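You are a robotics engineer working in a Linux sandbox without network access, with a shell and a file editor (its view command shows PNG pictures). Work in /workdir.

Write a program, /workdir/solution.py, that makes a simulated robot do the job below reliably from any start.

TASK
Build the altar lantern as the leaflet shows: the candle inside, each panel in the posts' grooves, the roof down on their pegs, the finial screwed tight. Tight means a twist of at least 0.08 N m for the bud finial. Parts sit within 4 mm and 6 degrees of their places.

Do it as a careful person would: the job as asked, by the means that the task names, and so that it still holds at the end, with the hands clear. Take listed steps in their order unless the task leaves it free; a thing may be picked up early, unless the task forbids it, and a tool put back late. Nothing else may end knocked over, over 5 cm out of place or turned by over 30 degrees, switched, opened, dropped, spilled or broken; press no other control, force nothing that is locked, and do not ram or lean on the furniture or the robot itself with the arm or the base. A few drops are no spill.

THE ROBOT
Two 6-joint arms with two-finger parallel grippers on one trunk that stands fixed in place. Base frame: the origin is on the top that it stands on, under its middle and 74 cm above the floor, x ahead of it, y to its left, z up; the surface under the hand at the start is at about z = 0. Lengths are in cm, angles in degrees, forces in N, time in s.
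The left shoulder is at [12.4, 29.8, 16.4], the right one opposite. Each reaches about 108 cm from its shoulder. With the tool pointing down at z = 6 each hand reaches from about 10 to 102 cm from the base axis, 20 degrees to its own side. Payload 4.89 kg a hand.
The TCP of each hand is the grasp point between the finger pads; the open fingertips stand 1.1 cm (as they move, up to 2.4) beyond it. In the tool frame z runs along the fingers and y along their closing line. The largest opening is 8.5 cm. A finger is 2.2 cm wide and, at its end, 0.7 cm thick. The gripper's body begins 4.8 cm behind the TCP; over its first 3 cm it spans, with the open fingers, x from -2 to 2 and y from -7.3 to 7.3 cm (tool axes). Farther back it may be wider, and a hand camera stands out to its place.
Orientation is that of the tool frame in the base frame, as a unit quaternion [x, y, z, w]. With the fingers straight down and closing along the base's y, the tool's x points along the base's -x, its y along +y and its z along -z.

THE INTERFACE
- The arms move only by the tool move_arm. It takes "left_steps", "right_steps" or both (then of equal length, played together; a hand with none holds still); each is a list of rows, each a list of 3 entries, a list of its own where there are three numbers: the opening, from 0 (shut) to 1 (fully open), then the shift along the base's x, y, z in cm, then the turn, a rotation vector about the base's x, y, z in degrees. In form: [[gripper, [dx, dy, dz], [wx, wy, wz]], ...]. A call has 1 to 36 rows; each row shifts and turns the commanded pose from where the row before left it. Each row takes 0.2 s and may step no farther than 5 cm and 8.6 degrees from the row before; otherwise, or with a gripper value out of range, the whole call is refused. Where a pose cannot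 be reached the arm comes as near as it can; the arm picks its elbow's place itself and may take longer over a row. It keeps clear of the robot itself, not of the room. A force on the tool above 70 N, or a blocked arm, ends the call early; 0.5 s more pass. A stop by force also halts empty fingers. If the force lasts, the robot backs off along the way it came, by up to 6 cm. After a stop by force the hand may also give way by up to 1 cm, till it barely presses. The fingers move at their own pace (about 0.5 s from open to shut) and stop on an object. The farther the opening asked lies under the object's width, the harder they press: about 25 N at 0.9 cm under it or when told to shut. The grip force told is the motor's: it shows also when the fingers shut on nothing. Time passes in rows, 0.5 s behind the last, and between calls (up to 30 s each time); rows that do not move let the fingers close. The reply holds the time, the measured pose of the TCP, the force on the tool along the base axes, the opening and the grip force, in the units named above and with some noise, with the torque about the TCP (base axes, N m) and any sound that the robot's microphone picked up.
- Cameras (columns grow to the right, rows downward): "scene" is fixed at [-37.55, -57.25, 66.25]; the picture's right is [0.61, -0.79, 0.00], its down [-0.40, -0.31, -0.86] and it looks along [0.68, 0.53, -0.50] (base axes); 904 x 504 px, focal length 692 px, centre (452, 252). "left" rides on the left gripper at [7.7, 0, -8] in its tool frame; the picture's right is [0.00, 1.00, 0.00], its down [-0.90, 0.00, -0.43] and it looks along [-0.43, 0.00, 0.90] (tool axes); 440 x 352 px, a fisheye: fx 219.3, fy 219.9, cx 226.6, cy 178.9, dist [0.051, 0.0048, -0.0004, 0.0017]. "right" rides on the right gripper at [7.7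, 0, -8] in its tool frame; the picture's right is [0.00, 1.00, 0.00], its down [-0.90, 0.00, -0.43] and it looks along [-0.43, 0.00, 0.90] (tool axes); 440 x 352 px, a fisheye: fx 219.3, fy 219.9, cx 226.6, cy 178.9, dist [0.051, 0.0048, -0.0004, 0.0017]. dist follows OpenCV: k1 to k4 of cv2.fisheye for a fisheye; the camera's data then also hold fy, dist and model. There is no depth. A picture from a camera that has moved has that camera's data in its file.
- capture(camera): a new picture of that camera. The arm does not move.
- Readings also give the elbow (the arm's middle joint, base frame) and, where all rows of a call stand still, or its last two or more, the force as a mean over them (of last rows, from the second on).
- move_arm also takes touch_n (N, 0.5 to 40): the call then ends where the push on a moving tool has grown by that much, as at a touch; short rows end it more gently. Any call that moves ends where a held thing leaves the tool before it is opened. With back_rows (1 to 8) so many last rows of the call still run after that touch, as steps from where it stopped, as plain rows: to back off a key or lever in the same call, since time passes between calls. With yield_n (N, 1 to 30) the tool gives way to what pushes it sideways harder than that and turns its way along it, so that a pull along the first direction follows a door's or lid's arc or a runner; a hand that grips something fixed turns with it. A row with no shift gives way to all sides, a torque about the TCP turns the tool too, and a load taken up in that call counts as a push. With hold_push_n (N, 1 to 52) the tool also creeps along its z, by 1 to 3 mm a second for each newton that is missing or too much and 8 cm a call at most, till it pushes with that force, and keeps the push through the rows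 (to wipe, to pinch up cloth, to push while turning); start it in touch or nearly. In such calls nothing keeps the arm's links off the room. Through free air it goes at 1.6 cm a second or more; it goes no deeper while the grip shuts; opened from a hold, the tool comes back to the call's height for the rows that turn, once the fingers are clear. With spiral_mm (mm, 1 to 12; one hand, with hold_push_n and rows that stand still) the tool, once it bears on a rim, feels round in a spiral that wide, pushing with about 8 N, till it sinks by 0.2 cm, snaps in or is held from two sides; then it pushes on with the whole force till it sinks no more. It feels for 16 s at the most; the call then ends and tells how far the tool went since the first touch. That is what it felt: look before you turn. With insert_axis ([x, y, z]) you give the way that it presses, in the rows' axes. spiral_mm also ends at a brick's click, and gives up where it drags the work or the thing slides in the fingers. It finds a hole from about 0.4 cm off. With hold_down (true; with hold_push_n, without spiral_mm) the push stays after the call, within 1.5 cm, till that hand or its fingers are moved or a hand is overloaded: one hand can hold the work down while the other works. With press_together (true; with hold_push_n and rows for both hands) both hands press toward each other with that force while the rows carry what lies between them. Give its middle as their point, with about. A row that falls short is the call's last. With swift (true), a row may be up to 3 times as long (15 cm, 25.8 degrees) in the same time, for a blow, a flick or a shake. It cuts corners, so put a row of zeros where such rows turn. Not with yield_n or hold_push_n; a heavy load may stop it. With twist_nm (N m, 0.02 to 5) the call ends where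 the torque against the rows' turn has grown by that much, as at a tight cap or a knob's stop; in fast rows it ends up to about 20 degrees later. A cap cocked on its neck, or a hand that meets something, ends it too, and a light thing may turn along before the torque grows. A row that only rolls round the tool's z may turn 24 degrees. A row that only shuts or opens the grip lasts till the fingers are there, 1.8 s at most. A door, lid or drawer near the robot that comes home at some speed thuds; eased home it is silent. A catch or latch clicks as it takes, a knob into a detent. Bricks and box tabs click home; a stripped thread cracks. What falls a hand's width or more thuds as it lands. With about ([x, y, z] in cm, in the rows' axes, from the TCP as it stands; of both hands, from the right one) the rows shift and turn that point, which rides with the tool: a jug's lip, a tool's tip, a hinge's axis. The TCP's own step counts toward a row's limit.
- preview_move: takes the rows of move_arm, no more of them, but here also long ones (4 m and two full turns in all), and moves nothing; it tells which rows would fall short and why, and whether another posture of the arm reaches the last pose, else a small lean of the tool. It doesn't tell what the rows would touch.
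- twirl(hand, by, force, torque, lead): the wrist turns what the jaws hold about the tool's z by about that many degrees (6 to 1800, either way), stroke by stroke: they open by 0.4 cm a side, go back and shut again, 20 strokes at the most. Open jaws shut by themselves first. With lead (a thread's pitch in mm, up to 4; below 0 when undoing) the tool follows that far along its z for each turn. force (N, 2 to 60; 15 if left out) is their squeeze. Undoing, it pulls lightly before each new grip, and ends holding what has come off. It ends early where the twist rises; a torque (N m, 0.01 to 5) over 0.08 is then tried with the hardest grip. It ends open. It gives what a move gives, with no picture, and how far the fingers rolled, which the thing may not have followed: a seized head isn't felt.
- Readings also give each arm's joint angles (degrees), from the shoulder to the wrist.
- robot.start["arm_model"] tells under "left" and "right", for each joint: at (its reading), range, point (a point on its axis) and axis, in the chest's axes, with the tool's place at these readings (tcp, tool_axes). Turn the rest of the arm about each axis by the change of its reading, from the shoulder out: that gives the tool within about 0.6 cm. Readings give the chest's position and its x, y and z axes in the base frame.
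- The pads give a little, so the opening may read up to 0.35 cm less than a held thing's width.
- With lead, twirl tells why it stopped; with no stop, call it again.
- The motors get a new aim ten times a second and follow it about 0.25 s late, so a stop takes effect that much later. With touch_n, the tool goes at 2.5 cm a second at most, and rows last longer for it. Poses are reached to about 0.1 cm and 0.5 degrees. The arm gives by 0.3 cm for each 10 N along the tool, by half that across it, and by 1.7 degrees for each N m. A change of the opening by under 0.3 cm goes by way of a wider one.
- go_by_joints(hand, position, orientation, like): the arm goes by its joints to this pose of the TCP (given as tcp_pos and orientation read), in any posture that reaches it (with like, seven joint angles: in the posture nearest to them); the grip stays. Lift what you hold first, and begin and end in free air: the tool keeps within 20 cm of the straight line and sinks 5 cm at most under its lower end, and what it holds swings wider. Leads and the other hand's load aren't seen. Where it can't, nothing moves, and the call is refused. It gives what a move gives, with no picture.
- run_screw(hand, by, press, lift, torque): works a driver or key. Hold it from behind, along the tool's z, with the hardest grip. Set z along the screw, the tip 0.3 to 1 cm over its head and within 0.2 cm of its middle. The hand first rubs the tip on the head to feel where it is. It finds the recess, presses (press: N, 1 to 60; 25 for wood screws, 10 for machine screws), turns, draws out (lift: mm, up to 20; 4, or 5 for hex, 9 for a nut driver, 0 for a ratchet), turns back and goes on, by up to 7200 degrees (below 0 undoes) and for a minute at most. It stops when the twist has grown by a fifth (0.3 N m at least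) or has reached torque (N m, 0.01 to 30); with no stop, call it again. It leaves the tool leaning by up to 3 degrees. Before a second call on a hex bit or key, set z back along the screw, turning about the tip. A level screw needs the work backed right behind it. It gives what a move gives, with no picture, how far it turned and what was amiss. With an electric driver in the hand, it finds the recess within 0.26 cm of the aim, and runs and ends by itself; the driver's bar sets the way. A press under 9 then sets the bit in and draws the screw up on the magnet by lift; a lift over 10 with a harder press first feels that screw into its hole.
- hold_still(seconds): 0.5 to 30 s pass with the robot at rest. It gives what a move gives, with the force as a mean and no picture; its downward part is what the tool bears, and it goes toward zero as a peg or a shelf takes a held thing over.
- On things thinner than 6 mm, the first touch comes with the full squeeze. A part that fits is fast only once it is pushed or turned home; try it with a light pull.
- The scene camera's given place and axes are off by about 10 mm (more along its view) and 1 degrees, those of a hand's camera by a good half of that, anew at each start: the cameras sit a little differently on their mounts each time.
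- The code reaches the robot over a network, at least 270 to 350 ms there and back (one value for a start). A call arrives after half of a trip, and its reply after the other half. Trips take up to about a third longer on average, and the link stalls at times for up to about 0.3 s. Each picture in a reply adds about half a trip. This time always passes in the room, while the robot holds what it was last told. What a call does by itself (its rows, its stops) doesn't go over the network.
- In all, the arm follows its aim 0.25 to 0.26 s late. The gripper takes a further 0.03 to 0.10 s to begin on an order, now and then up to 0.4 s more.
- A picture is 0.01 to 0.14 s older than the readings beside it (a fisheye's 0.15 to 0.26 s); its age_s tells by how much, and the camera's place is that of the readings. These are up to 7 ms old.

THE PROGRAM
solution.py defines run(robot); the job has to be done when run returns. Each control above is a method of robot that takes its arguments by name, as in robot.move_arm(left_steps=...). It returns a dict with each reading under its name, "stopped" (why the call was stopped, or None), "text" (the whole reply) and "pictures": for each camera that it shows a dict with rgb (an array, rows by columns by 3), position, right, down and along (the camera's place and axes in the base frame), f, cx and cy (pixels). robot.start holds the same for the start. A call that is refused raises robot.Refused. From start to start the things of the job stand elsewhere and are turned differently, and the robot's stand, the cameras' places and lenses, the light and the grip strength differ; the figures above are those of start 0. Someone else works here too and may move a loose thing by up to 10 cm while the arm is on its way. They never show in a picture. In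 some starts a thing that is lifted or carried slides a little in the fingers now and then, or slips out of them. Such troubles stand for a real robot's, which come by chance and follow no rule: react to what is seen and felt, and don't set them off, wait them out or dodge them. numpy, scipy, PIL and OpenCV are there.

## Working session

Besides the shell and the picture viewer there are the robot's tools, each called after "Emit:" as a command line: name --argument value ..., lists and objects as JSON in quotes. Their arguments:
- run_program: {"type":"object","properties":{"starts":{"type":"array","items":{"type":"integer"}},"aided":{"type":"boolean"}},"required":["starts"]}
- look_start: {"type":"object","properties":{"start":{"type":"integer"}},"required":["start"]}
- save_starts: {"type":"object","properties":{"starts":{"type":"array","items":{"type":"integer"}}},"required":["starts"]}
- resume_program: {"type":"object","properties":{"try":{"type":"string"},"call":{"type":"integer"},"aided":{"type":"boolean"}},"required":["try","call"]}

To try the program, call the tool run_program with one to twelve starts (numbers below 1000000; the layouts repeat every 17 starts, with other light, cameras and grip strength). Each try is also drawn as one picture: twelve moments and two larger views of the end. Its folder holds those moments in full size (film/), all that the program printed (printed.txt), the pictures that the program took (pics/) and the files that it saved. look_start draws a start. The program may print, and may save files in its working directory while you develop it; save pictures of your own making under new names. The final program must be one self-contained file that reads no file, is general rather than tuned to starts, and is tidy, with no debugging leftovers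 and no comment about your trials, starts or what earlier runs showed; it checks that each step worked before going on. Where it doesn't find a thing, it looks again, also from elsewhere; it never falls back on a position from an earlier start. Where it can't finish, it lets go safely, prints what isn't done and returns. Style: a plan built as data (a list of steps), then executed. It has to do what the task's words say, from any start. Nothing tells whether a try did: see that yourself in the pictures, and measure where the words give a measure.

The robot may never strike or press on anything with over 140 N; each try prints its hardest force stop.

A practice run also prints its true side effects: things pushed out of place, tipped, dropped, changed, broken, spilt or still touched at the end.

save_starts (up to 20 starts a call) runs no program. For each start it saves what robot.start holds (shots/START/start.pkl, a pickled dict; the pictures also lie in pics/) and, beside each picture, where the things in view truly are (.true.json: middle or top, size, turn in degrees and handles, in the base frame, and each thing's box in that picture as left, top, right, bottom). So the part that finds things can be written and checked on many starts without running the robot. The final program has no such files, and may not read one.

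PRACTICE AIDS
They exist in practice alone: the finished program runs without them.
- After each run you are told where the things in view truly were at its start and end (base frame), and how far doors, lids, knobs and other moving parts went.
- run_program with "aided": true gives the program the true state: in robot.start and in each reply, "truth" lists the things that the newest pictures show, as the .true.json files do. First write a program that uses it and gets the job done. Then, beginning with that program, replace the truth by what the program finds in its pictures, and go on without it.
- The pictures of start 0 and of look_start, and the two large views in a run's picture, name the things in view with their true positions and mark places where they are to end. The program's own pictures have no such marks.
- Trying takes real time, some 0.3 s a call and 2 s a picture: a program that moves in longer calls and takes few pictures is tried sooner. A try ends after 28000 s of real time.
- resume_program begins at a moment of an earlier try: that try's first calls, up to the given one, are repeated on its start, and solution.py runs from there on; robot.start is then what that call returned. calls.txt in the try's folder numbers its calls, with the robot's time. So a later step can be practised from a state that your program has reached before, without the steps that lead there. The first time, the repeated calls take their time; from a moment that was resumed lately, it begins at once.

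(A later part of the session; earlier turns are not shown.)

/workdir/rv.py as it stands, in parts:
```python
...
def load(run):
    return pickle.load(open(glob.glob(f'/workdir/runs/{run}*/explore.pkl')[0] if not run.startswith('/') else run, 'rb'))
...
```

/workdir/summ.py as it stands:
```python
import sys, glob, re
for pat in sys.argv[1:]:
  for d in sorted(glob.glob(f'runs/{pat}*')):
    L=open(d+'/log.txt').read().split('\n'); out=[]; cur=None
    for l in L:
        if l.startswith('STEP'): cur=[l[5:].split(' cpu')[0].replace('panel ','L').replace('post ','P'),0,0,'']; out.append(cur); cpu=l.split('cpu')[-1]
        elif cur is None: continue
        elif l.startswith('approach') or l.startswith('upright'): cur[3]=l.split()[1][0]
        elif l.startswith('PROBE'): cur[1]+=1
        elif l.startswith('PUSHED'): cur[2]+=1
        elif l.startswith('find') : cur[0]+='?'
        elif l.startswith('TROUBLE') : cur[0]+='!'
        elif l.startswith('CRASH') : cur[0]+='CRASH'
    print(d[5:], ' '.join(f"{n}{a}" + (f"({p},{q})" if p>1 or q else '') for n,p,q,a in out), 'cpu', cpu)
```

Emit:
run_program --starts '[310,311,312,313,314,315,316,317,318,319,320,321]' --aided true

```text
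start 310: the program ran to its end; ended at 1210 s after 587 calls; force stops 0; side effects: none; picture: runs/025_start310/film.png
truly, at the start (base frame, cm): lantern base middle [38.0, -1.2, 2.0], turned 1.0 degrees; battery candle middle [24.5, -11.0, 3.1], turned -25.0 degrees; lantern post middle [20.3, 20.7, 7.0], turned 14.0 degrees; pierced panel middle [39.2, 34.8, 5.4], turned 0.0 degrees; lantern post middle [24.8, 21.8, 7.0], turned 14.0 degrees; pierced panel middle [39.2, 31.8, 5.4], turned 0.0 degrees; lantern post middle [21.4, 16.3, 7.0], turned 14.0 degrees; pierced panel middle [39.2, 28.8, 5.4], turned 0.0 degrees; lantern post middle [25.9, 17.4, 7.0], turned 14.0 degrees; pierced panel middle [39.1, 25.8, 5.4], turned 0.0 degrees; lantern post middle [22.5, 12.0, 7.0], turned 14.0 degrees; pierced panel middle [39.1, 22.8, 5.4], turned 0.0 degrees; lantern post middle [27.0, 13.1, 7.0], turned 14.0 degrees; pierced panel middle [39.1, 19.8, 5.4], turned 0.0 degrees; lantern roof middle [39.6, -23.7, 3.2], turned -86.0 degrees; bud finial middle [22.9, -26.6, 2.1], turned -91.0 degrees
truly, at the end (base frame, cm): lantern base middle [38.0, -1.2, 2.0], turned 1.0 degrees; lantern post middle [34.6, 4.5, 7.8], turned 120.0 degrees; lantern post middle [41.3, -6.9, 7.8], turned -59.0 degrees; pierced panel middle [38.0, -6.9, 8.2], turned 1.0 degrees; pierced panel middle [33.0, -4.1, 8.2], turned -59.0 degrees; lantern post middle [34.7, -6.9, 7.8], turned -119.0 degrees; pierced panel middle [33.0, 1.7, 8.2], turned -120.0 degrees; lantern post middle [31.4, -1.2, 7.8], turned -180.0 degrees; lantern roof middle [38.0, -1.1, 16.5], turned -60.0 degrees; bud finial middle [38.0, -1.1, 20.6], turned -59.0 degrees; lantern leaflet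 middle [58.8, 13.1, 13.3], turned -92.0 degrees; post block middle [23.6, 16.9, 1.2], turned -76.0 degrees
roof: it slipped out of the fingers

start 311: the program ran to its end; ended at 1236 s after 578 calls; force stops 0; side effects: none; picture: runs/025_start311/film.png
truly, at the start (base frame, cm): lantern base middle [23.0, 8.7, 2.0], turned -179.0 degrees; lantern post middle [23.5, 35.0, 7.0], turned 0.0 degrees; pierced panel middle [38.4, 29.2, 5.4], turned 0.0 degrees; lantern post middle [28.1, 35.0, 7.0], turned 0.0 degrees; pierced panel middle [38.4, 26.2, 5.4], turned 0.0 degrees; lantern post middle [23.5, 30.5, 7.0], turned 0.0 degrees; pierced panel middle [38.4, 23.2, 5.4], turned 0.0 degrees; lantern post middle [28.1, 30.5, 7.0], turned 0.0 degrees; pierced panel middle [38.4, 20.2, 5.4], turned 0.0 degrees; lantern post middle [23.5, 26.0, 7.0], turned 0.0 degrees; pierced panel middle [38.4, 17.2, 5.4], turned 0.0 degrees; lantern post middle [28.1, 26.0, 7.0], turned 0.0 degrees; pierced panel middle [38.4, 14.2, 5.4], turned 0.0 degrees; lantern roof middle [30.2, -16.0, 3.2], turned -36.0 degrees; bud finial middle [29.1, -32.7, 2.1], turned 146.0 degrees; lantern leaflet middle [55.3, 2.4, 13.3], turned -94.0 degrees
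truly, at the end (base frame, cm): lantern base middle [23.0, 8.7, 2.0], turned -179.0 degrees; battery candle middle [23.0, 8.6, 6.3], turned -133.0 degrees; lantern post middle [19.6, 14.4, 7.8], turned 120.0 degrees; pierced panel middle [27.9, 5.8, 8.2], turned 60.0 degrees; lantern post middle [26.3, 3.0, 7.8], turned -59.0 degrees; pierced panel middle [23.0, 3.0, 8.2], turned 0.0 degrees; lantern post middle [26.2, 14.4, 7.8], turned 60.0 degrees; pierced panel middle [18.0, 5.8, 8.2], turned 121.0 degrees; lantern post middle [19.7, 3.0, 7.8], turned -120.0 degrees; pierced panel middle [18.0, 11.5, 8.2], turned 61.0 degrees; lantern post middle [29.6, 8.7, 7.8], turned 1.0 degrees; pierced panel middle [22.9, 14.4, 8.2], turned 0.0 degrees; lantern post middle [16.4, 8.6, 7.8], turned -179.0 degrees; pierced panel middle [27.9, 11.6, 8.2], turned -60.0 degrees; lantern roof middle [23.0, 8.7, 16.5], turned 1.0 degrees; bud finial middle [23.0, 8.7, 20.6], turned -154.0 degrees

start 312: the program ran to its end; ended at 1220 s after 591 calls; force stops 0; side effects: none; picture: runs/025_start312/film.png
truly, at the start (base frame, cm): lantern base middle [19.9, -6.9, 2.0], turned -177.0 degrees; battery candle middle [19.7, -36.9, 3.1], turned 171.0 degrees; lantern post middle [18.7, 23.8, 7.0], turned -7.0 degrees; pierced panel middle [33.4, 26.7, 5.4], turned -7.0 degrees; lantern post middle [23.3, 23.2, 7.0], turned -7.0 degrees; pierced panel middle [33.0, 23.7, 5.4], turned -7.0 degrees; lantern post middle [18.2, 19.3, 7.0], turned -7.0 degrees; pierced panel middle [32.7, 20.8, 5.4], turned -7.0 degrees; lantern post middle [22.8, 18.8, 7.0], turned -7.0 degrees; pierced panel middle [32.3, 17.8, 5.4], turned -7.0 degrees; lantern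 post middle [17.7, 14.8, 7.0], turned -7.0 degrees; pierced panel middle [32.0, 14.8, 5.4], turned -7.0 degrees; lantern post middle [22.3, 14.3, 7.0], turned -7.0 degrees; pierced panel middle [31.6, 11.8, 5.4], turned -7.0 degrees; lantern roof middle [32.5, -29.1, 3.2], turned -85.0 degrees; bud finial middle [4.8, -20.0, 2.1], turned -156.0 degrees
truly, at the end (base frame, cm): lantern base middle [19.9, -6.9, 2.0], turned -177.0 degrees; lantern post middle [16.2, -1.4, 7.8], turned 124.0 degrees; lantern post middle [23.5, -12.4, 7.8], turned -57.0 degrees; pierced panel middle [20.3, -12.6, 8.2], turned 4.0 degrees; pierced panel middle [15.1, -10.1, 8.2], turned -57.0 degrees; lantern post middle [16.9, -12.8, 7.8], turned -117.0 degrees; pierced panel middle [14.8, -4.3, 8.2], turned 63.0 degrees; lantern post middle [13.3, -7.3, 7.8], turned -177.0 degrees; lantern roof middle [19.9, -6.9, 16.5], turned -57.0 degrees; bud finial middle [19.9, -6.9, 20.6], turned -123.0 degrees

start 313: the program ran to its end; ended at 1236 s after 567 calls; force stops 0; side effects: none; picture: runs/025_start313/film.png
truly, at the start (base frame, cm): lantern base middle [28.0, -2.4, 2.0], turned -90.0 degrees; battery candle middle [14.7, -5.3, 3.1], turned -162.0 degrees; lantern post middle [18.4, 20.1, 7.0], turned 12.0 degrees; pierced panel middle [35.4, 25.1, 5.4], turned -6.0 degrees; lantern post middle [22.9, 21.0, 7.0], turned 12.0 degrees; pierced panel middle [35.1, 22.1, 5.4], turned -6.0 degrees; lantern post middle [19.3, 15.7, 7.0], turned 12.0 degrees; pierced panel middle [34.8, 19.1, 5.4], turned -6.0 degrees; lantern post middle [23.8, 16.6, 7.0], turned 12.0 degrees; pierced panel middle [34.5, 16.1, 5.4], turned -6.0 degrees; lantern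 post middle [20.2, 11.2, 7.0], turned 12.0 degrees; pierced panel middle [34.2, 13.1, 5.4], turned -6.0 degrees; lantern post middle [24.7, 12.2, 7.0], turned 12.0 degrees; pierced panel middle [33.9, 10.2, 5.4], turned -6.0 degrees; lantern roof middle [31.9, -31.6, 3.2], turned -73.0 degrees; bud finial middle [16.1, -20.5, 2.1], turned -35.0 degrees
truly, at the end (base frame, cm): lantern base middle [28.0, -2.5, 2.0], turned -90.0 degrees; lantern post middle [27.9, -9.1, 7.8], turned -91.0 degrees; pierced panel middle [25.0, -7.4, 8.2], turned -31.0 degrees; pierced panel middle [22.2, -2.4, 8.2], turned -91.0 degrees; lantern post middle [22.2, -5.7, 7.8], turned -151.0 degrees; lantern post middle [22.3, 0.9, 7.8], turned 149.0 degrees; lantern roof middle [28.0, -2.5, 16.5], turned -30.0 degrees; bud finial middle [28.0, -2.5, 20.6], turned -4.0 degrees; lantern leaflet middle [56.5, -11.6, 13.3], turned -90.0 degrees; post block middle [21.5, 16.1, 1.2], turned -79.0 degrees; panel block middle [34.6, 17.6, 1.1], turned -96.0 degrees

start 314: the program ran to its end; ended at 1261 s after 604 calls; force stops 0; side effects: none; picture: runs/025_start314/film.png
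truly, at the start (base frame, cm): lantern base middle [29.1, 1.2, 2.0], turned -166.0 degrees; battery candle middle [29.2, -39.0, 3.1], turned -85.0 degrees; lantern post middle [26.3, 28.1, 7.0], turned -36.0 degrees; pierced panel middle [39.9, 29.9, 5.4], turned 21.0 degrees; lantern post middle [30.0, 25.4, 7.0], turned -36.0 degrees; pierced panel middle [41.0, 27.1, 5.4], turned 21.0 degrees; lantern post middle [23.7, 24.5, 7.0], turned -36.0 degrees; pierced panel middle [42.0, 24.3, 5.4], turned 21.0 degrees; lantern post middle [27.4, 21.8, 7.0], turned -36.0 degrees; pierced panel middle [43.1, 21.5, 5.4], turned 21.0 degrees; lantern post middle [21.0, 20.8, 7.0], turned -36.0 degrees; pierced panel middle [44.2, 18.7, 5.4], turned 21.0 degrees; lantern post middle [24.8, 18.1, 7.0], turned -36.0 degrees; pierced panel middle [45.3, 15.9, 5.4], turned 21.0 degrees; lantern roof middle [32.0, -21.2, 3.2], turned -104.0 degrees; bud finial middle [11.9, -29.0, 2.1], turned -20.0 degrees
truly, at the end (base frame, cm): lantern base middle [29.1, 1.2, 2.0], turned -166.0 degrees; lantern post middle [24.5, 5.9, 7.8], turned 134.0 degrees; lantern post middle [33.7, -3.6, 7.8], turned -46.0 degrees; pierced panel middle [30.5, -4.4, 8.2], turned 14.0 degrees; pierced panel middle [25.0, -2.8, 8.2], turned -46.0 degrees; lantern post middle [27.3, -5.2, 7.8], turned -106.0 degrees; pierced panel middle [23.6, 2.7, 8.2], turned -105.0 degrees; lantern post middle [22.7, -0.5, 7.8], turned -166.0 degrees; lantern roof middle [29.1, 1.1, 16.5], turned -106.0 degrees; bud finial middle [29.1, 1.1, 20.6], turned 24.0 degrees; lantern leaflet middle [57.9, -11.9, 13.3], turned -91.0 degrees; post block middle [25.5, 23.1, 1.2], turned -126.0 degrees

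start 315: the program ran to its end; ended at 1163 s after 558 calls; force stops 0; side effects: none; picture: runs/025_start315/film.png
truly, at the start (base frame, cm): lantern base middle [39.0, -0.4, 2.0], turned 28.0 degrees; battery candle middle [16.8, -33.5, 3.1], turned 93.0 degrees; lantern post middle [18.3, 17.8, 7.0], turned -36.0 degrees; pierced panel middle [42.1, 31.9, 5.4], turned -4.0 degrees; lantern post middle [22.1, 15.1, 7.0], turned -36.0 degrees; pierced panel middle [41.9, 28.9, 5.4], turned -4.0 degrees; lantern post middle [15.7, 14.1, 7.0], turned -36.0 degrees; pierced panel middle [41.7, 26.0, 5.4], turned -4.0 degrees; lantern post middle [19.4, 11.4, 7.0], turned -36.0 degrees; pierced panel middle [41.5, 23.0, 5.4], turned -4.0 degrees; lantern post middle [13.1, 10.5, 7.0], turned -36.0 degrees; pierced panel middle [41.3, 20.0, 5.4], turned -4.0 degrees; lantern post middle [16.8, 7.8, 7.0], turned -36.0 degrees; pierced panel middle [41.1, 17.0, 5.4], turned -4.0 degrees; lantern roof middle [37.8, -30.3, 3.2], turned -67.0 degrees; bud finial middle [15.9, -26.6, 2.1], turned -127.0 degrees
truly, at the end (base frame, cm): lantern base middle [39.0, -0.4, 2.0], turned 28.0 degrees; lantern post middle [39.2, 6.2, 7.8], turned 88.0 degrees; lantern post middle [38.7, -7.0, 7.8], turned -92.0 degrees; pierced panel middle [36.0, -5.3, 8.2], turned -32.0 degrees; pierced panel middle [33.3, -0.1, 8.2], turned -92.0 degrees; lantern post middle [33.1, -3.5, 7.8], turned -152.0 degrees; pierced panel middle [36.3, 4.7, 8.2], turned 28.0 degrees; lantern post middle [33.4, 3.1, 7.8], turned 148.0 degrees; lantern roof middle [39.0, -0.4, 16.5], turned -32.0 degrees; bud finial middle [39.0, -0.4, 20.6], turned -99.0 degrees;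 lantern leaflet middle [61.9, -1.0, 13.3], turned -90.0 degrees

start 316: the program ran to its end; ended at 1166 s after 548 calls; force stops 0; side effects: none; picture: runs/025_start316/film.png
truly, at the start (base frame, cm): lantern base middle [37.6, -2.6, 2.0], turned -72.0 degrees; battery candle middle [23.0, -4.1, 3.1], turned 59.0 degrees; lantern post middle [12.4, 16.9, 7.0], turned 17.0 degrees; pierced panel middle [39.1, 28.2, 5.4], turned -26.0 degrees; lantern post middle [16.8, 18.2, 7.0], turned 17.0 degrees; pierced panel middle [37.8, 25.5, 5.4], turned -26.0 degrees; lantern post middle [13.7, 12.6, 7.0], turned 17.0 degrees; pierced panel middle [36.4, 22.9, 5.4], turned -26.0 degrees; lantern post middle [18.1, 13.9, 7.0], turned 17.0 degrees; pierced panel middle [35.1, 20.2, 5.4], turned -26.0 degrees; lantern post middle [15.0, 8.3, 7.0], turned 17.0 degrees; pierced panel middle [33.7, 17.5, 5.4], turned -26.0 degrees; lantern post middle [19.4, 9.6, 7.0], turned 17.0 degrees; pierced panel middle [32.4, 14.8, 5.4], turned -26.0 degrees; lantern roof middle [34.6, -31.2, 3.2], turned -146.0 degrees; bud finial middle [16.2, -28.5, 2.1], turned 110.0 degrees
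truly, at the end (base frame, cm): lantern base middle [37.6, -2.6, 2.0], turned -72.0 degrees; lantern post middle [35.6, 3.7, 7.8], turned 107.0 degrees; lantern post middle [39.6, -8.9, 7.8], turned -73.0 degrees; pierced panel middle [36.3, -8.2, 8.2], turned -12.0 degrees; pierced panel middle [32.1, -4.3, 8.2], turned -72.0 degrees; lantern post middle [33.1, -7.5, 7.8], turned -132.0 degrees; pierced panel middle [33.3, 1.3, 8.2], turned -132.0 degrees; lantern post middle [31.1, -1.2, 7.8], turned 168.0 degrees; lantern roof middle [37.6, -2.6, 16.5], turned -132.0 degrees; bud finial middle [37.6, -2.6, 20.6], turned 129.0 degrees; lantern leaflet middle [60.7, -2.9, 13.3], turned -89.0 degrees; panel block middle [35.8, 21.5, 1.1], turned -116.0 degrees

start 317: the program ran to its end; ended at 1210 s after 571 calls; force stops 0; side effects: none; picture: runs/025_start317/film.png
truly, at the start (base frame, cm): lantern base middle [24.6, -3.2, 2.0], turned 48.0 degrees; battery candle middle [9.1, 3.9, 3.1], turned -84.0 degrees; lantern post middle [18.6, 21.4, 7.0], turned 1.0 degrees; pierced panel middle [31.4, 30.7, 5.4], turned 8.0 degrees; lantern post middle [23.2, 21.5, 7.0], turned 1.0 degrees; pierced panel middle [31.8, 27.7, 5.4], turned 8.0 degrees; lantern post middle [18.7, 16.9, 7.0], turned 1.0 degrees; pierced panel middle [32.3, 24.8, 5.4], turned 8.0 degrees; lantern post middle [23.3, 17.0, 7.0], turned 1.0 degrees; pierced panel middle [32.7, 21.8, 5.4], turned 8.0 degrees; lantern post middle [18.9, 12.4, 7.0], turned 1.0 degrees; pierced panel middle [33.1, 18.8, 5.4], turned 8.0 degrees; lantern post middle [23.5, 12.5, 7.0], turned 1.0 degrees; pierced panel middle [33.5, 15.9, 5.4], turned 8.0 degrees; lantern roof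 middle [23.1, -29.1, 3.2], turned 0.0 degrees; bud finial middle [8.3, -14.1, 2.1], turned 52.0 degrees
truly, at the end (base frame, cm): lantern base middle [24.6, -3.2, 2.0], turned 48.0 degrees; lantern post middle [26.7, -9.5, 7.8], turned -71.0 degrees; pierced panel middle [23.5, -8.8, 8.2], turned -11.0 degrees; pierced panel middle [19.2, -5.0, 8.2], turned -72.0 degrees; lantern post middle [20.3, -8.2, 7.8], turned -132.0 degrees; lantern post middle [18.2, -1.9, 7.8], turned 168.0 degrees; lantern roof middle [24.6, -3.2, 16.5], turned -11.0 degrees; bud finial middle [24.6, -3.2, 20.6], turned 72.0 degrees; lantern leaflet middle [49.6, 4.6, 13.3], turned -88.0 degrees; post block middle [21.0, 17.1, 1.2], turned -89.0 degrees

start 318: the program ran to its end; ended at 1163 s after 561 calls; force stops 0; side effects: none; picture: runs/025_start318/film.png
truly, at the start (base frame, cm): lantern base middle [24.5, -3.1, 2.0], turned 159.0 degrees; battery candle middle [18.4, -26.0, 3.1], turned -108.0 degrees; lantern post middle [25.3, 25.3, 7.0], turned -18.0 degrees; pierced panel middle [38.6, 26.5, 5.4], turned -3.0 degrees; lantern post middle [29.7, 23.9, 7.0], turned -18.0 degrees; pierced panel middle [38.5, 23.5, 5.4], turned -3.0 degrees; lantern post middle [23.9, 21.0, 7.0], turned -18.0 degrees; pierced panel middle [38.4, 20.6, 5.4], turned -3.0 degrees; lantern post middle [28.2, 19.6, 7.0], turned -18.0 degrees; pierced panel middle [38.2, 17.6, 5.4], turned -3.0 degrees; lantern post middle [22.5, 16.7, 7.0], turned -18.0 degrees; pierced panel middle [38.1, 14.6, 5.4], turned -3.0 degrees; lantern post middle [26.8, 15.3, 7.0], turned -18.0 degrees; pierced panel middle [37.9, 11.6, 5.4], turned -3.0 degrees; lantern roof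 middle [40.0, -29.3, 3.2], turned 102.0 degrees; bud finial middle [17.2, -32.8, 2.1], turned -119.0 degrees
truly, at the end (base frame, cm): lantern base middle [24.5, -3.0, 2.0], turned 157.0 degrees; lantern post middle [25.4, -9.6, 7.8], turned -83.0 degrees; pierced panel middle [22.3, -8.3, 8.2], turned -23.0 degrees; pierced panel middle [18.8, -3.7, 8.2], turned -83.0 degrees; lantern post middle [19.2, -7.0, 7.8], turned -143.0 degrees; lantern post middle [18.4, -0.5, 7.8], turned 157.0 degrees; lantern roof middle [24.5, -3.0, 16.5], turned 97.0 degrees; bud finial middle [24.5, -3.0, 20.6], turned -82.0 degrees; lantern leaflet middle [56.3, 4.5, 13.3], turned -90.0 degrees; post block middle [26.0, 20.3, 1.2], turned -108.0 degrees

start 319: the program ran to its end; ended at 23 s after 11 calls; force stops 0; side effects: none; picture: runs/025_start319/film.png
truly, at the start (base frame, cm): lantern base middle [13.8, 14.8, 2.0], turned -105.0 degrees; battery candle middle [46.8, 13.8, 3.1], turned 22.0 degrees; lantern post middle [27.6, 47.2, 7.0], turned -15.0 degrees; pierced panel middle [43.3, 45.9, 5.4], turned -1.0 degrees; lantern post middle [32.0, 46.0, 7.0], turned -15.0 degrees; pierced panel middle [43.3, 42.9, 5.4], turned -1.0 degrees; lantern post middle [26.4, 42.8, 7.0], turned -15.0 degrees; pierced panel middle [43.2, 39.9, 5.4], turned -1.0 degrees; lantern post middle [30.9, 41.6, 7.0], turned -15.0 degrees; pierced panel middle [43.1, 36.9, 5.4], turned -1.0 degrees; lantern post middle [25.3, 38.5, 7.0], turned -15.0 degrees; pierced panel middle [43.1, 33.9, 5.4], turned -1.0 degrees; lantern post middle [29.7, 37.3, 7.0], turned -15.0 degrees; pierced panel middle [43.0, 30.9, 5.4], turned -1.0 degrees; lantern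 roof middle [38.7, -3.2, 3.2], turned 24.0 degrees; bud finial middle [25.1, -19.2, 2.1], turned 60.0 degrees
truly, at the end (base frame, cm): lantern base middle [13.8, 14.8, 2.0], turned -105.0 degrees; battery candle middle [46.8, 13.8, 3.1], turned 22.0 degrees; lantern post middle [27.6, 47.2, 7.0], turned -15.0 degrees; pierced panel middle [43.3, 45.9, 5.4], turned -1.0 degrees; lantern post middle [32.0, 46.0, 7.0], turned -15.0 degrees; pierced panel middle [43.3, 42.9, 5.4], turned -1.0 degrees; lantern post middle [26.4, 42.8, 7.0], turned -15.0 degrees; pierced panel middle [43.2, 39.9, 5.4], turned -1.0 degrees; lantern post middle [30.9, 41.6, 7.0], turned -15.0 degrees; pierced panel middle [43.1, 36.9, 5.4], turned -1.0 degrees; lantern post middle [25.3, 38.5, 7.0], turned -15.0 degrees; pierced panel middle [43.1, 33.9, 5.4], turned -1.0 degrees; lantern post middle [29.7, 37.3, 7.0], turned -15.0 degrees; pierced panel middle [43.0, 30.9, 5.4], turned -1.0 degrees; lantern roof middle [38.7, -3.2, 3.2], turned 24.0 degrees; bud finial middle [25.1, -19.2, 2.1], turned 60.0 degrees
Stopped: the left arm was stopped: out of reach. Not done: candle, post 1, post 2, post 3, post 4, post 5, post 6, panel 1, panel 2, panel 3, panel 4, panel 5, panel 6, roof, finial on its stud, finial tight.

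start 320: the program ran to its end; ended at 1186 s after 558 calls; force stops 0; side effects: none; picture: runs/025_start320/film.png
truly, at the start (base frame, cm): lantern base middle [23.6, -9.9, 2.0], turned 11.0 degrees; battery candle middle [37.0, -44.7, 3.1], turned -30.0 degrees; lantern post middle [22.5, 24.1, 7.0], turned -21.0 degrees; pierced panel middle [39.0, 23.8, 5.4], turned -1.0 degrees; lantern post middle [26.7, 22.4, 7.0], turned -21.0 degrees; pierced panel middle [39.0, 20.8, 5.4], turned -1.0 degrees; lantern post middle [20.8, 19.9, 7.0], turned -21.0 degrees; pierced panel middle [38.9, 17.8, 5.4], turned -1.0 degrees; lantern post middle [25.1, 18.2, 7.0], turned -21.0 degrees; pierced panel middle [38.9, 14.8, 5.4], turned -1.0 degrees; lantern post middle [19.2, 15.7, 7.0], turned -21.0 degrees; pierced panel middle [38.9, 11.8, 5.4], turned -1.0 degrees; lantern post middle [23.5, 14.0, 7.0], turned -21.0 degrees; pierced panel middle [38.8, 8.8, 5.4], turned -1.0 degrees; lantern roof middle [31.5, -30.5, 3.2], turned -90.0 degrees; lantern leaflet middle [54.6, -7.2, 13.3], turned -90.0 degrees
truly, at the end (base frame, cm): lantern base middle [23.7, -9.9, 2.0], turned 8.0 degrees; lantern post middle [19.6, -4.7, 7.8], turned 128.0 degrees; lantern post middle [27.8, -15.1, 7.8], turned -52.0 degrees; pierced panel middle [24.5, -15.6, 8.2], turned 8.0 degrees; pierced panel middle [19.2, -13.4, 8.2], turned -51.0 degrees; lantern post middle [21.3, -16.0, 7.8], turned -112.0 degrees; pierced panel middle [18.3, -7.8, 8.2], turned 69.0 degrees; lantern post middle [17.2, -10.9, 7.8], turned -172.0 degrees; lantern roof middle [23.7, -9.9, 16.5], turned -52.0 degrees; bud finial middle [23.7, -9.9, 20.6], turned 50.0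 degrees; lantern leaflet middle [54.6, -7.2, 13.3], turned -90.0 degrees

start 321: the program ran to its end; ended at 1268 s after 612 calls; force stops 0; side effects: none; picture: runs/025_start321/film.png
truly, at the start (base frame, cm): lantern base middle [8.2, -17.8, 2.0], turned 120.0 degrees; battery candle middle [33.0, -10.7, 3.1], turned 168.0 degrees; lantern post middle [10.7, 12.9, 7.0], turned 27.0 degrees; pierced panel middle [34.1, 15.2, 5.4], turned -8.0 degrees; lantern post middle [14.8, 15.0, 7.0], turned 27.0 degrees; pierced panel middle [33.6, 12.2, 5.4], turned -8.0 degrees; lantern post middle [12.8, 8.9, 7.0], turned 27.0 degrees; pierced panel middle [33.2, 9.3, 5.4], turned -8.0 degrees; lantern post middle [16.9, 11.0, 7.0], turned 27.0 degrees; pierced panel middle [32.7, 6.3, 5.4], turned -8.0 degrees; lantern post middle [14.8, 4.9, 7.0], turned 27.0 degrees; pierced panel middle [32.3, 3.3, 5.4], turned -8.0 degrees; lantern post middle [18.9, 7.0, 7.0], turned 27.0 degrees; pierced panel middle [31.9, 0.4, 5.4], turned -8.0 degrees; lantern roof middle [30.7, -27.6, 3.2], turned -5.0 degrees; bud finial middle [21.0, -42.5, 2.1], turned 76.0 degrees
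truly, at the end (base frame, cm): lantern base middle [8.2, -17.8, 2.0], turned 119.0 degrees; pierced panel middle [3.2, -20.5, 8.2], turned -62.0 degrees; lantern post middle [4.7, -23.4, 7.8], turned -122.0 degrees; lantern post middle [1.6, -17.6, 7.8], turned 179.0 degrees; lantern roof middle [8.1, -17.8, 16.5], turned -2.0 degrees; bud finial middle [8.1, -17.8, 20.6], turned 76.0 degrees
```

```bash
cd /workdir; python3 summ.py 025; cat runs/025_start319/log.txt | cut -c1-400; grep -h TWIRL runs/025_start320/log.txt; grep -h -B12 -A12 TROUBLE runs/025_start311/log.txt | cut -c1-250
```

```text
025_start310 candlel P1l P2l P3l P4l P5l P6l L1l L2l L3l L4l L5l L6l roof!l finial on its studl finial tightl cpu  87
025_start311 candlel(1,1) P1r P2r P3r P4r P5r(1,2) P6r(1,1) L1r L2r L3r L4r L5r L6r roofr finial on its studr finial tightr cpu  87
025_start312 candlel(1,1) P1l P2l P3r P4r P5r P6r L1r L2r L3r L4r L5r L6r roofr finial on its studl finial tightl cpu  87
025_start313 candlel(1,1) P1l P2l P3l P4l P5l P6l L1l L2l L3l L4l L5r L6r roofr finial on its studl finial tightl cpu  87
025_start314 candle?l(1,1) P1l P2l P3l(2,8) P4l P5l(1,2) P6l L1l L2l L3l L4l L5l L6l roofl finial on its studl(1,1) finial tightl cpu  91
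025_start315 candlel(1,1) P1l P2l P3l P4l P5l P6l L1l L2l L3l L4l L5l L6l roofl finial on its studl finial tightl cpu  88
025_start316 candlel(1,1) P1l P2l P3l P4l P5l P6l L1l L2l L3l L4l L5l L6l roofl finial on its studl finial tightl cpu  85
025_start317 candlel(1,1) P1l P2l P3l(1,2) P4l P5l P6l L1l L2l L3l L4l L5l L6l roofl finial on its studl finial tightl cpu  89
025_start318 candlel(1,1) P1l P2l P3l P4l P5l P6l L1l L2l L3l L4l L5l L6l roofl finial on its studl finial tightl cpu  87
025_start319  cpu  87
025_start320 candler(1,1) P1r P2r P3r P4r P5r P6r(1,1) L1r L2r L3r L4r L5r L6r roofr finial on its studl finial tightl cpu  90
025_start321 candlel(1,1) P1l P2l(1,1) P3r P4r P5l(1,2) P6l(1,1) L1l L2l L3r L4r L5l L6l(2,1) roofl finial on its studl finial tightl cpu  93
   [1] r 3r  pose=[38.78  2.85 38.02  0.    0.    0.  ] miss=[ 0.7 -0.8  0.2] F=[0.6 0.5 0.2] w=8.54 g=0.0  
   [5] r 16r  pose=[ 28.    -6.07  44.05 -94.78   0.24  -0.09] miss=[-0.33 -0.44  0.5 ] F=[0.7 0.  0. ] w=8.54 g=0.1  
   look #0
   [10] r 15r  pose=[31.77 -2.77 43.98 -5.16  0.11 -0.12] miss=[-0.94  0.43 -0.2 ] F=[ 0.7 -0.3  0.7] w=8.54 g=0.1  
   look #1
   [14] r 16r  pose=[23.37 -9.96 44.06 85.06  0.01  0.32] miss=[-0.66 -0.77  0.6 ] F=[ 0.8  0.1 -0.2] w=8.54 g=0.0  
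   look #2
   [19] r 15r  pose=[ 29.61  -4.85  44.06 174.84  -0.34   0.13] miss=[ 0.45 -1.09  0.6 ] F=[0.2 0.5 0.4] w=8.54 g=0.0  
   look #3
   [21] l 4r  pose=[17.29 68.68 38.02  0.    0.    0.  ] miss=[ 0.2 -0.2  0.2] F=[0.  0.3 0.1] w=8.52 g=0.0  
   [23] l 34r  pose=[16.95 71.31 39.03 39.62 -0.07 -0.15] miss=[   8.41 -116.46  -49.7 ] F=[ 0.  -0.8 -0.5] w=8.52 g=0.1  ['left hand out of reach, approached as far as the arm can: row 7 (row 7: joint 6 at its end (1 is at the shoulder); short by 0.2 cm and 5.0 degrees)']
CRASH Traceback (most recent call last):
  File "solution.py", line 1666, in run
    builder.take_stock()
    ~~~~~~~~~~~~~~~~~~^^
  File "solution.py", line 1222, in take_stock
    views = self.explore()
  File "solution.py", line 1101, in explore
    arm.follow(arm.leg(arm.unwound(arm.pose), arm.in_plane(swing, out, 44, arm.inward * roll)))
    ~~~~~~~~~~^^^^^^^^^^^^^^^^^^^^^^^^^^^^^^^^^^^^^^^^^^^^^^^^^^^^^^^^^^^^^^^^^^^^^^^^^^^^^^^^^
  File "solution.py", line 310, in follow
    self.send(rows[first:first + 36])
    ~~~~~~~~~^^^^^^^^^^^^^^^^^^^^^^^^
  File "solution.py", line 297, in send
    raise Trouble(f'the {self.side} arm was stopped: {stopped or "out of reach"}')
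<run_path>.Trouble: the left arm was stopped: out of reach

TWIRL 1.0 [-0.02  0.04 -0.15 -0.24 -0.29  0.22] 
TWIRL 2.0 [-0.03  0.02 -0.22 -0.24 -0.71  0.2 ] 
TWIRL 3.0 [-0.07  0.07 -0.35 -0.56 -0.13  0.19] 
TWIRL 4.0 [-0.01  0.03 -0.34 -0.65 -0.61  0.27] 
TWIRL 5.0 [ 0.01  0.12 -0.43 -0.4   0.08  0.48] 
TWIRL 5.911111111111111 [-0.01  0.03 -0.51 53.44 -0.49  0.78] the twist at the wrist rose to the torque asked for
```

Emit:
save_starts --starts '[319,302,13,30,47,336,353,370]'

```text
shots/319: start.pkl, pics/000_scene.true.json, pics/000_right.true.json, pics/000_left.true.json
shots/302: start.pkl, pics/000_scene.true.json, pics/000_right.true.json, pics/000_left.true.json
shots/13: start.pkl, pics/000_scene.true.json, pics/000_right.true.json, pics/000_left.true.json
shots/30: start.pkl, pics/000_scene.true.json, pics/000_right.true.json, pics/000_left.true.json
shots/47: start.pkl, pics/000_scene.true.json, pics/000_right.true.json, pics/000_left.true.json
shots/336: start.pkl, pics/000_scene.true.json, pics/000_right.true.json, pics/000_left.true.json
shots/353: start.pkl, pics/000_scene.true.json, pics/000_right.true.json, pics/000_left.true.json
shots/370: start.pkl, pics/000_scene.true.json, pics/000_right.true.json, pics/000_left.true.json
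```

```bash
cd /workdir; cat > t23.py <<'EOF'
import pickle, glob, numpy as np
np.set_printoptions(precision=1, suppress=True, linewidth=220)
ds = sorted(glob.glob('shots/*/start.pkl'), key=lambda p: (int(p.split('/')[1]) % 17, int(p.split('/')[1])))
for d in ds:
    s = pickle.load(open(d, 'rb')); n = int(d.split('/')[1])
    print(n % 17, n, *[f"{side[0]} {np.array(s[side + '_tcp_pos'])} {np.array(s[side + '_joint angles'])}" for side in ('left', 'right')])
print(s['arm_model'])
EOF
python3 t23.py
```

```text
0 0 l [49.3 49.7 29.2] [-27.8  -9.5   0.  106.7  97.2  90.  -27.8] r [55.7 -7.1 25.6] [ 22.4  14.7   0.   86.6 101.3  90.   22.4]
1 1 l [51.3 40.1 28.5] [-14.8  -7.2   0.  105.9  98.6  90.  -14.8] r [55.7 -6.7 27.6] [22.7 14.6  0.  83.9 98.5 90.  22.7]
3 3 l [63.5 13.5 27.2] [14.3 19.1  0.  78.5 97.6 90.  14.3] r [ 65.3 -28.2  27.1] [ 0.4 14.6  0.  84.4 99.  90.   0.4]
4 4 l [59.7 39.8 35.6] [-12.1   3.8   0.   84.7  88.5  90.  -12.1] r [55.4 -8.8 34.2] [20.9 11.9  0.  77.5 89.4 90.  20.8]
5 5 l [52.8 61.1 33.4] [-37.5  -0.6   0.   92.5  91.9  90.  -37.5] r [38.7  3.7 35.2] [40.7  7.3  0.  81.4 88.7 90.  40.7]
6 6 l [57.5 38.3 26. ] [-11.    2.2   0.  100.5 102.7  90.  -11. ] r [56.1 -0.9 32.6] [27.4 19.5  0.  69.9 89.5 90.  27.4]
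7 7 l [60.  35.8 26.5] [ -7.7   5.8   0.   96.1 101.8  90.   -7.7] r [ 59.5 -11.2  26. ] [ 17.4  16.    0.   84.4 100.4  90.   17.4]
8 8 l [55.7 56.5 28.6] [-31.2   1.7   0.   97.2  98.9  90.  -31.2] r [55.4 -8.8 29.4] [20.9 12.2  0.  84.1 96.4 90.  20.8]
9 9 l [56.  49.3 30.1] [-23.6  -0.3   0.   96.9  96.7  90.  -23.6] r [ 54.8 -12.1  30.1] [17.9  8.9  0.  87.1 96.1 89.9 17.9]
10 10 l [57.4 31.4 34.5] [-3.1  2.1  0.  88.  90.2 90.  -3.1] r [ 54.6 -12.8  31.5] [17.3  8.1  0.  86.  94.1 90.  17.3]
11 11 l [48.6 55.6 35.5] [-35.2  -8.8   0.   96.9  88.1  90.  -35.2] r [47.4  2.4 27. ] [34.3 14.4  0.  85.  99.4 90.  34.3]
12 12 l [62.1 46.5 31.1] [-18.3   7.5   0.   87.2  94.8  90.  -18.3] r [ 54.6 -12.8  31.2] [17.4  8.2  0.  86.3 94.6 90.  17.4]
13 13 l [44.1 66.6 35.7] [-50.   -7.9   0.   95.8  88.   90.  -50. ] r [47.5  1.8 28.9] [33.7 13.4  0.  83.4 96.8 90.  33.7]
13 30 l [40.2 51.3 31.4] [-37.4 -22.8   0.  112.8  90.1  90.  -37.4] r [38.7  3.5 31.3] [40.4  7.1  0.  87.4 94.5 90.  40.4]
13 47 l [42.2 54.6 29.5] [-39.7 -18.1   0.  112.6  94.6  90.  -39.7] r [38.3  6.7 31.3] [43.2 10.4  0.  83.5 94.  90.  43.2]
13 302 l [38.3 46.8 29. ] [-32.7 -27.3   0.  118.6  91.4  90.  -32.7] r [46.7  8.3 33.8] [39.1 19.5  0.  68.3 87.8 90.  39.1]
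13 319 l [17.3 68.7 29.6] [140.4 -91.6   0.  101.5  10.   90.  140.4] r [38.7  2.9 34.5] [40.   6.3  0.  83.6 90.  90.  40. ]
13 336 l [39.3 45.1 26.2] [-28.9 -25.5   0.  121.8  96.3  90.  -28.9] r [46.8  7.7 26.9] [38.6 19.4  0.  78.5 97.9 90.  38.6]
13 353 l [50.6 55.7 27.8] [-33.8  -5.3   0.  105.1  99.8  90.  -33.8] r [38.8  1.4 35.8] [38.6  4.7  0.  83.5 88.2 90.  38.6]
13 370 l [44.1 48.2 32.9] [-29.6 -17.8   0.  107.5  89.7  90.  -29.6] r [46.6  8.9 32.3] [39.6 20.   0.  69.7 89.7 90.  39.6]
14 14 l [60.3 42.2 25.7] [-14.5   6.    0.   97.  102.9  90.  -14.5] r [ 54.5 -13.3  33.5] [16.8  7.5  0.  83.7 91.2 90.  16.8]
15 15 l [54.9 11.6 33.5] [18.4  9.2  0.  81.7 90.9 90.  18.5] r [ 54.4 -39.   32.1] [-12.5  -3.4   0.   97.1  93.8  90.1 -12.5]
16 16 l [37.4 20.2 16.8] [ 14.3 -13.1   0.  128.5 115.3  90.   14.3] r [ 65.3 -28.2  27.2] [ 0.4 14.6  0.  84.4 99.  90.   0.4]
{'left': {'at': [14.27, -13.15, 0.0, 128.45, 115.31, 89.99, 14.27], 'range': [[-170.0, 170.0], [-95.0, 112.0], [0.0, 0.0], [2.0, 164.0], [-66.0, 273.0], [-170.0, 170.0], [-175.0, 175.0]], 'point': [[6.0, 42.0, 0.0], [2.6, 28.63, 0.0], [2.6, 28.63, 0.0], [-3.54, 43.71, 41.39], [30.8, 34.97, 24.63], [27.67, 22.66, 24.63], [37.36, 20.19, 14.63]], 'axis': [[0.0, 0.0, -1.0], [0.2466, 0.9691, 0.0], [0.0, 0.0, 0.0], [0.2466, 0.9691, 0.0], [-0.2466, -0.9691, 0.0], [0.9691, -0.2466, 0.0001], [-0.0001, 0.0001, 1.0]], 'slides': [False, False, False, False, False, False, False], 'tcp': [37.36, 20.19, 0.43], 'tool_axes': [[-1.0, 0.0, -0.0001], [0.0, 1.0, -0.0001], [0.0001, -0.0001, -1.0]]}, 'right': {'at': [0.39, 14.6, 0.0, 84.4, 98.99, 90.0, 0.39], 'range': [[-170.0, 170.0], [-95.0, 112.0], [0.0, 0.0], [2.0, 164.0], [-66.0, 273.0], [-170.0, 170.0], [-175.0, 175.0]], 'point': [[6.0, -42.0, 0.0], [5.91, -28.2, 0.0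], [5.91, -28.2, 0.0], [16.71, -41.23, 41.13], [55.43, -40.96, 35.0], [55.34, -28.26, 35.0], [65.34, -28.2, 25.0]], 'axis': [[0.0, 0.0, 1.0], [-0.0068, 1.0, 0.0], [0.0, 0.0, 0.0], [-0.0068, 1.0, 0.0], [0.0068, -1.0, 0.0], [-1.0, -0.0068, 0.0001], [-0.0001, 0.0, -1.0]], 'slides': [False, False, False, False, False, False, False], 'tcp': [65.34, -28.2, 10.79], 'tool_axes': [[-1.0, 0.0, 0.0001], [0.0, 1.0, 0.0], [-0.0001, 0.0, -1.0]]}}
```

```bash
cd /workdir; ls shots/319 shots/319/pics; python3 - <<'EOF'
import pickle
s=pickle.load(open('shots/319/start.pkl','rb'))
print(s['text']); print(s['arm_model'])
EOF
```

```text
shots/319:
pics
start.pkl

shots/319/pics:
000_left.json
000_left.png
000_left.true.json
000_right.json
000_right.png
000_right.true.json
000_scene.json
000_scene.png
000_scene.true.json
t: 0.0
left_tcp_pos: [17.27, 68.7, 29.63]
left_orientation: [0.0, 1.0, 0.0, 0.0]
left_contact_force: [0.4, 0.3, -0.9]
left_wrist_torque: [0.02, 0.01, -0.03]
left_width: 8.52
left_gripper_force: 0.1
left_joint angles: [140.4, -91.6, 0.0, 101.5, 10.0, 90.0, 140.4]
left_elbow: [38.33, 69.42, 15.3]
right_tcp_pos: [38.71, 2.93, 34.47]
right_orientation: [0.0, 1.0, 0.0, 0.0]
right_contact_force: [0.1, -0.5, -0.1]
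right_wrist_torque: [0.02, 0.0, 0.02]
right_width: 8.54
right_gripper_force: 0.0
right_joint angles: [40.0, 6.3, 0.0, 83.6, 90.0, 90.0, 40.0]
right_elbow: [9.5, -38.6, 58.47]
chest position: [-0.0, -0.01, 16.41]
chest axes: [[1.0, 0.0, 0.0], [0.0, 1.0, 0.0], [0.0, 0.0, 1.0]]
{'left': {'at': [140.45, -91.58, 0.0, 101.54, 9.96, 89.99, 140.45], 'range': [[-170.0, 170.0], [-95.0, 112.0], [0.0, 0.0], [2.0, 164.0], [-66.0, 273.0], [-170.0, 170.0], [-175.0, 175.0]], 'point': [[6.0, 42.0, 0.0], [-2.79, 52.64, 0.0], [-2.79, 52.64, 0.0], [38.31, 69.59, -1.17], [33.08, 65.27, 37.44], [24.99, 75.07, 37.44], [17.28, 68.7, 27.44]], 'axis': [[0.0, 0.0, -1.0], [0.6368, -0.771, 0.0], [0.0, 0.0, 0.0], [0.6368, -0.771, 0.0], [-0.6368, 0.771, 0.0], [-0.771, -0.6368, 0.0], [0.0001, -0.0001, 1.0]], 'slides': [False, False, False, False, False, False, False], 'tcp': [17.28, 68.7, 13.24], 'tool_axes': [[-1.0, 0.0, 0.0001], [0.0, 1.0, 0.0001], [-0.0001, 0.0001, -1.0]]}, 'right': {'at': [39.96, 6.35, 0.0, 83.59, 89.95, 89.99, 39.96], 'range': [[-170.0, 170.0], [-95.0, 112.0], [0.0, 0.0], [2.0, 164.0], [-66.0, 273.0], [-170.0, 170.0], [-175.0, 175.0]], 'point': [[6.0, -42.0, 0.0], [-2.86, -31.42, 0.0], [-2.86, -31.42, 0.0], [9.15, -38.45, 42.24], [39.2, -13.27, 42.29], [31.04, -3.54, 42.29], [38.71, 2.89, 32.29]], 'axis': [[0.0, 0.0, 1.0], [-0.6422, 0.7665, 0.0], [0.0, 0.0, 0.0], [-0.6422, 0.7665, 0.0], [0.6422, -0.7665, 0.0], [-0.7665, -0.6422, -0.0003], [0.0, 0.0004, -1.0]], 'slides': [False, False, False, False, False, False, False], 'tcp': [38.71, 2.9, 18.09], 'tool_axes': [[-1.0, 0.0, 0.0], [0.0, 1.0, 0.0004], [0.0, 0.0004, -1.0]]}}
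```

View /workdir/runs/025_start319/film.png

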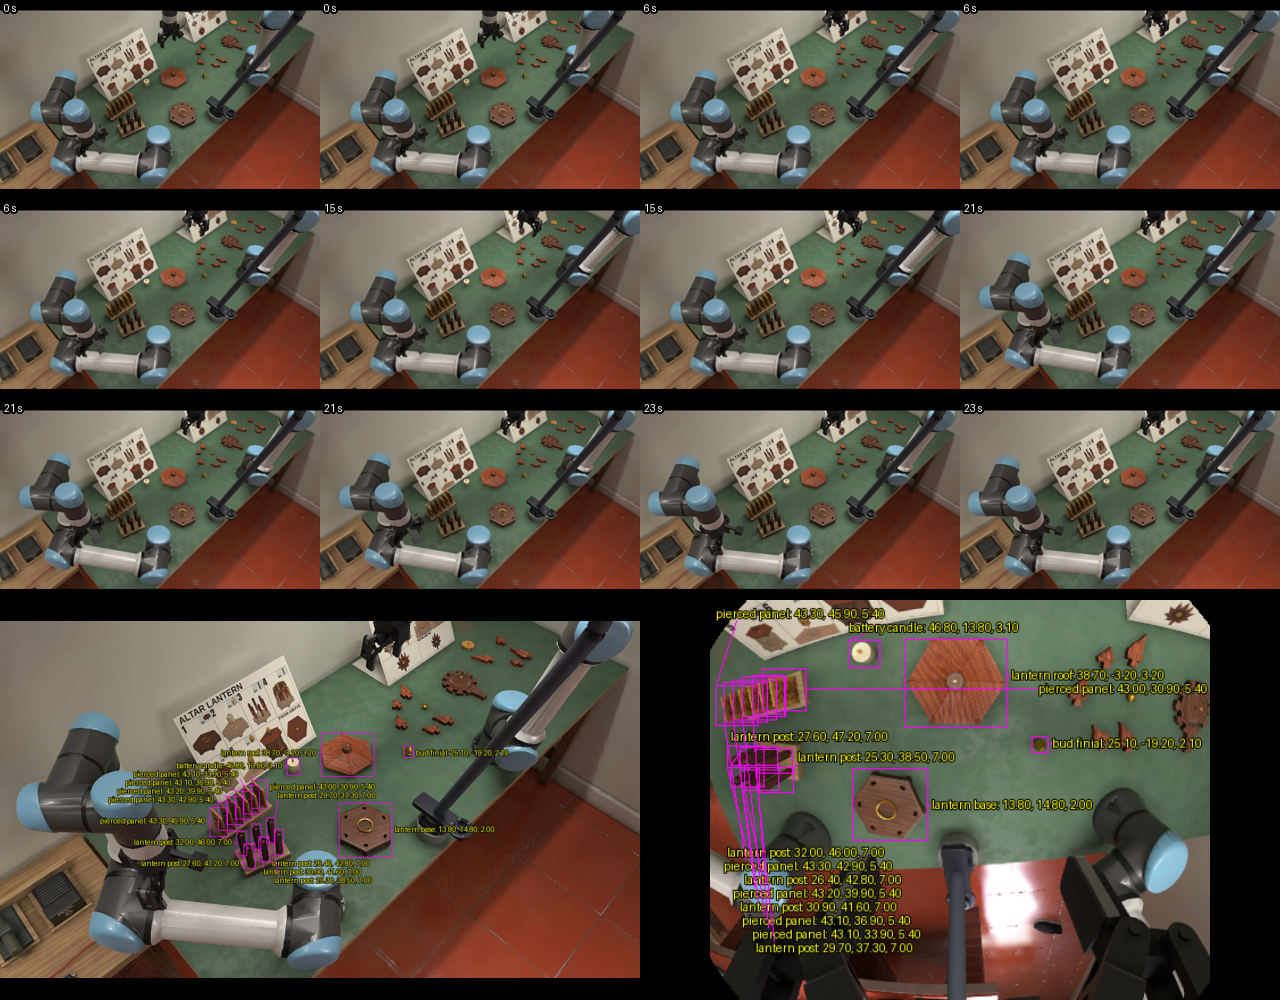

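Emit:
save_starts --starts '[387,404,421,438,455,472,489,506,523,540,557,574,591,608,625,642,659,676,693,710]'

```text
shots/387: start.pkl, pics/000_scene.true.json, pics/000_right.true.json, pics/000_left.true.json
shots/404: start.pkl, pics/000_scene.true.json, pics/000_right.true.json, pics/000_left.true.json
shots/421: start.pkl, pics/000_scene.true.json, pics/000_right.true.json, pics/000_left.true.json
shots/438: start.pkl, pics/000_scene.true.json, pics/000_right.true.json, pics/000_left.true.json
shots/455: start.pkl, pics/000_scene.true.json, pics/000_right.true.json, pics/000_left.true.json
shots/472: start.pkl, pics/000_scene.true.json, pics/000_right.true.json, pics/000_left.true.json
shots/489: start.pkl, pics/000_scene.true.json, pics/000_right.true.json, pics/000_left.true.json
shots/506: start.pkl, pics/000_scene.true.json, pics/000_right.true.json, pics/000_left.true.json
shots/523: start.pkl, pics/000_scene.true.json, pics/000_right.true.json, pics/000_left.true.json
shots/540: start.pkl, pics/000_scene.true.json, pics/000_right.true.json, pics/000_left.true.json
shots/557: start.pkl, pics/000_scene.true.json, pics/000_right.true.json, pics/000_left.true.json
shots/574: start.pkl, pics/000_scene.true.json, pics/000_right.true.json, pics/000_left.true.json
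shots/591: start.pkl, pics/000_scene.true.json, pics/000_right.true.json, pics/000_left.true.json
shots/608: start.pkl, pics/000_scene.true.json, pics/000_right.true.json, pics/000_left.true.json
shots/625: start.pkl, pics/000_scene.true.json, pics/000_right.true.json, pics/000_left.true.json
shots/642: start.pkl, pics/000_scene.true.json, pics/000_right.true.json, pics/000_left.true.json
shots/659: start.pkl, pics/000_scene.true.json, pics/000_right.true.json, pics/000_left.true.json
shots/676: start.pkl, pics/000_scene.true.json, pics/000_right.true.json, pics/000_left.true.json
shots/693: start.pkl, pics/000_scene.true.json, pics/000_right.true.json, pics/000_left.true.json
shots/710: start.pkl, pics/000_scene.true.json, pics/000_right.true.json, pics/000_left.true.json
```

Emit:
save_starts --starts '[400,401,402,403,405,406,407,408,409,410,411,412,413,414,415,416,417,418,419,420]'

```text
shots/400: start.pkl, pics/000_scene.true.json, pics/000_right.true.json, pics/000_left.true.json
shots/401: start.pkl, pics/000_scene.true.json, pics/000_right.true.json, pics/000_left.true.json
shots/402: start.pkl, pics/000_scene.true.json, pics/000_right.true.json, pics/000_left.true.json
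shots/403: start.pkl, pics/000_scene.true.json, pics/000_right.true.json, pics/000_left.true.json
shots/405: start.pkl, pics/000_scene.true.json, pics/000_right.true.json, pics/000_left.true.json
shots/406: start.pkl, pics/000_scene.true.json, pics/000_right.true.json, pics/000_left.true.json
shots/407: start.pkl, pics/000_scene.true.json, pics/000_right.true.json, pics/000_left.true.json
shots/408: start.pkl, pics/000_scene.true.json, pics/000_right.true.json, pics/000_left.true.json
shots/409: start.pkl, pics/000_scene.true.json, pics/000_right.true.json, pics/000_left.true.json
shots/410: start.pkl, pics/000_scene.true.json, pics/000_right.true.json, pics/000_left.true.json
shots/411: start.pkl, pics/000_scene.true.json, pics/000_right.true.json, pics/000_left.true.json
shots/412: start.pkl, pics/000_scene.true.json, pics/000_right.true.json, pics/000_left.true.json
shots/413: start.pkl, pics/000_scene.true.json, pics/000_right.true.json, pics/000_left.true.json
shots/414: start.pkl, pics/000_scene.true.json, pics/000_right.true.json, pics/000_left.true.json
shots/415: start.pkl, pics/000_scene.true.json, pics/000_right.true.json, pics/000_left.true.json
shots/416: start.pkl, pics/000_scene.true.json, pics/000_right.true.json, pics/000_left.true.json
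shots/417: start.pkl, pics/000_scene.true.json, pics/000_right.true.json, pics/000_left.true.json
shots/418: start.pkl, pics/000_scene.true.json, pics/000_right.true.json, pics/000_left.true.json
shots/419: start.pkl, pics/000_scene.true.json, pics/000_right.true.json, pics/000_left.true.json
shots/420: start.pkl, pics/000_scene.true.json, pics/000_right.true.json, pics/000_left.true.json
```

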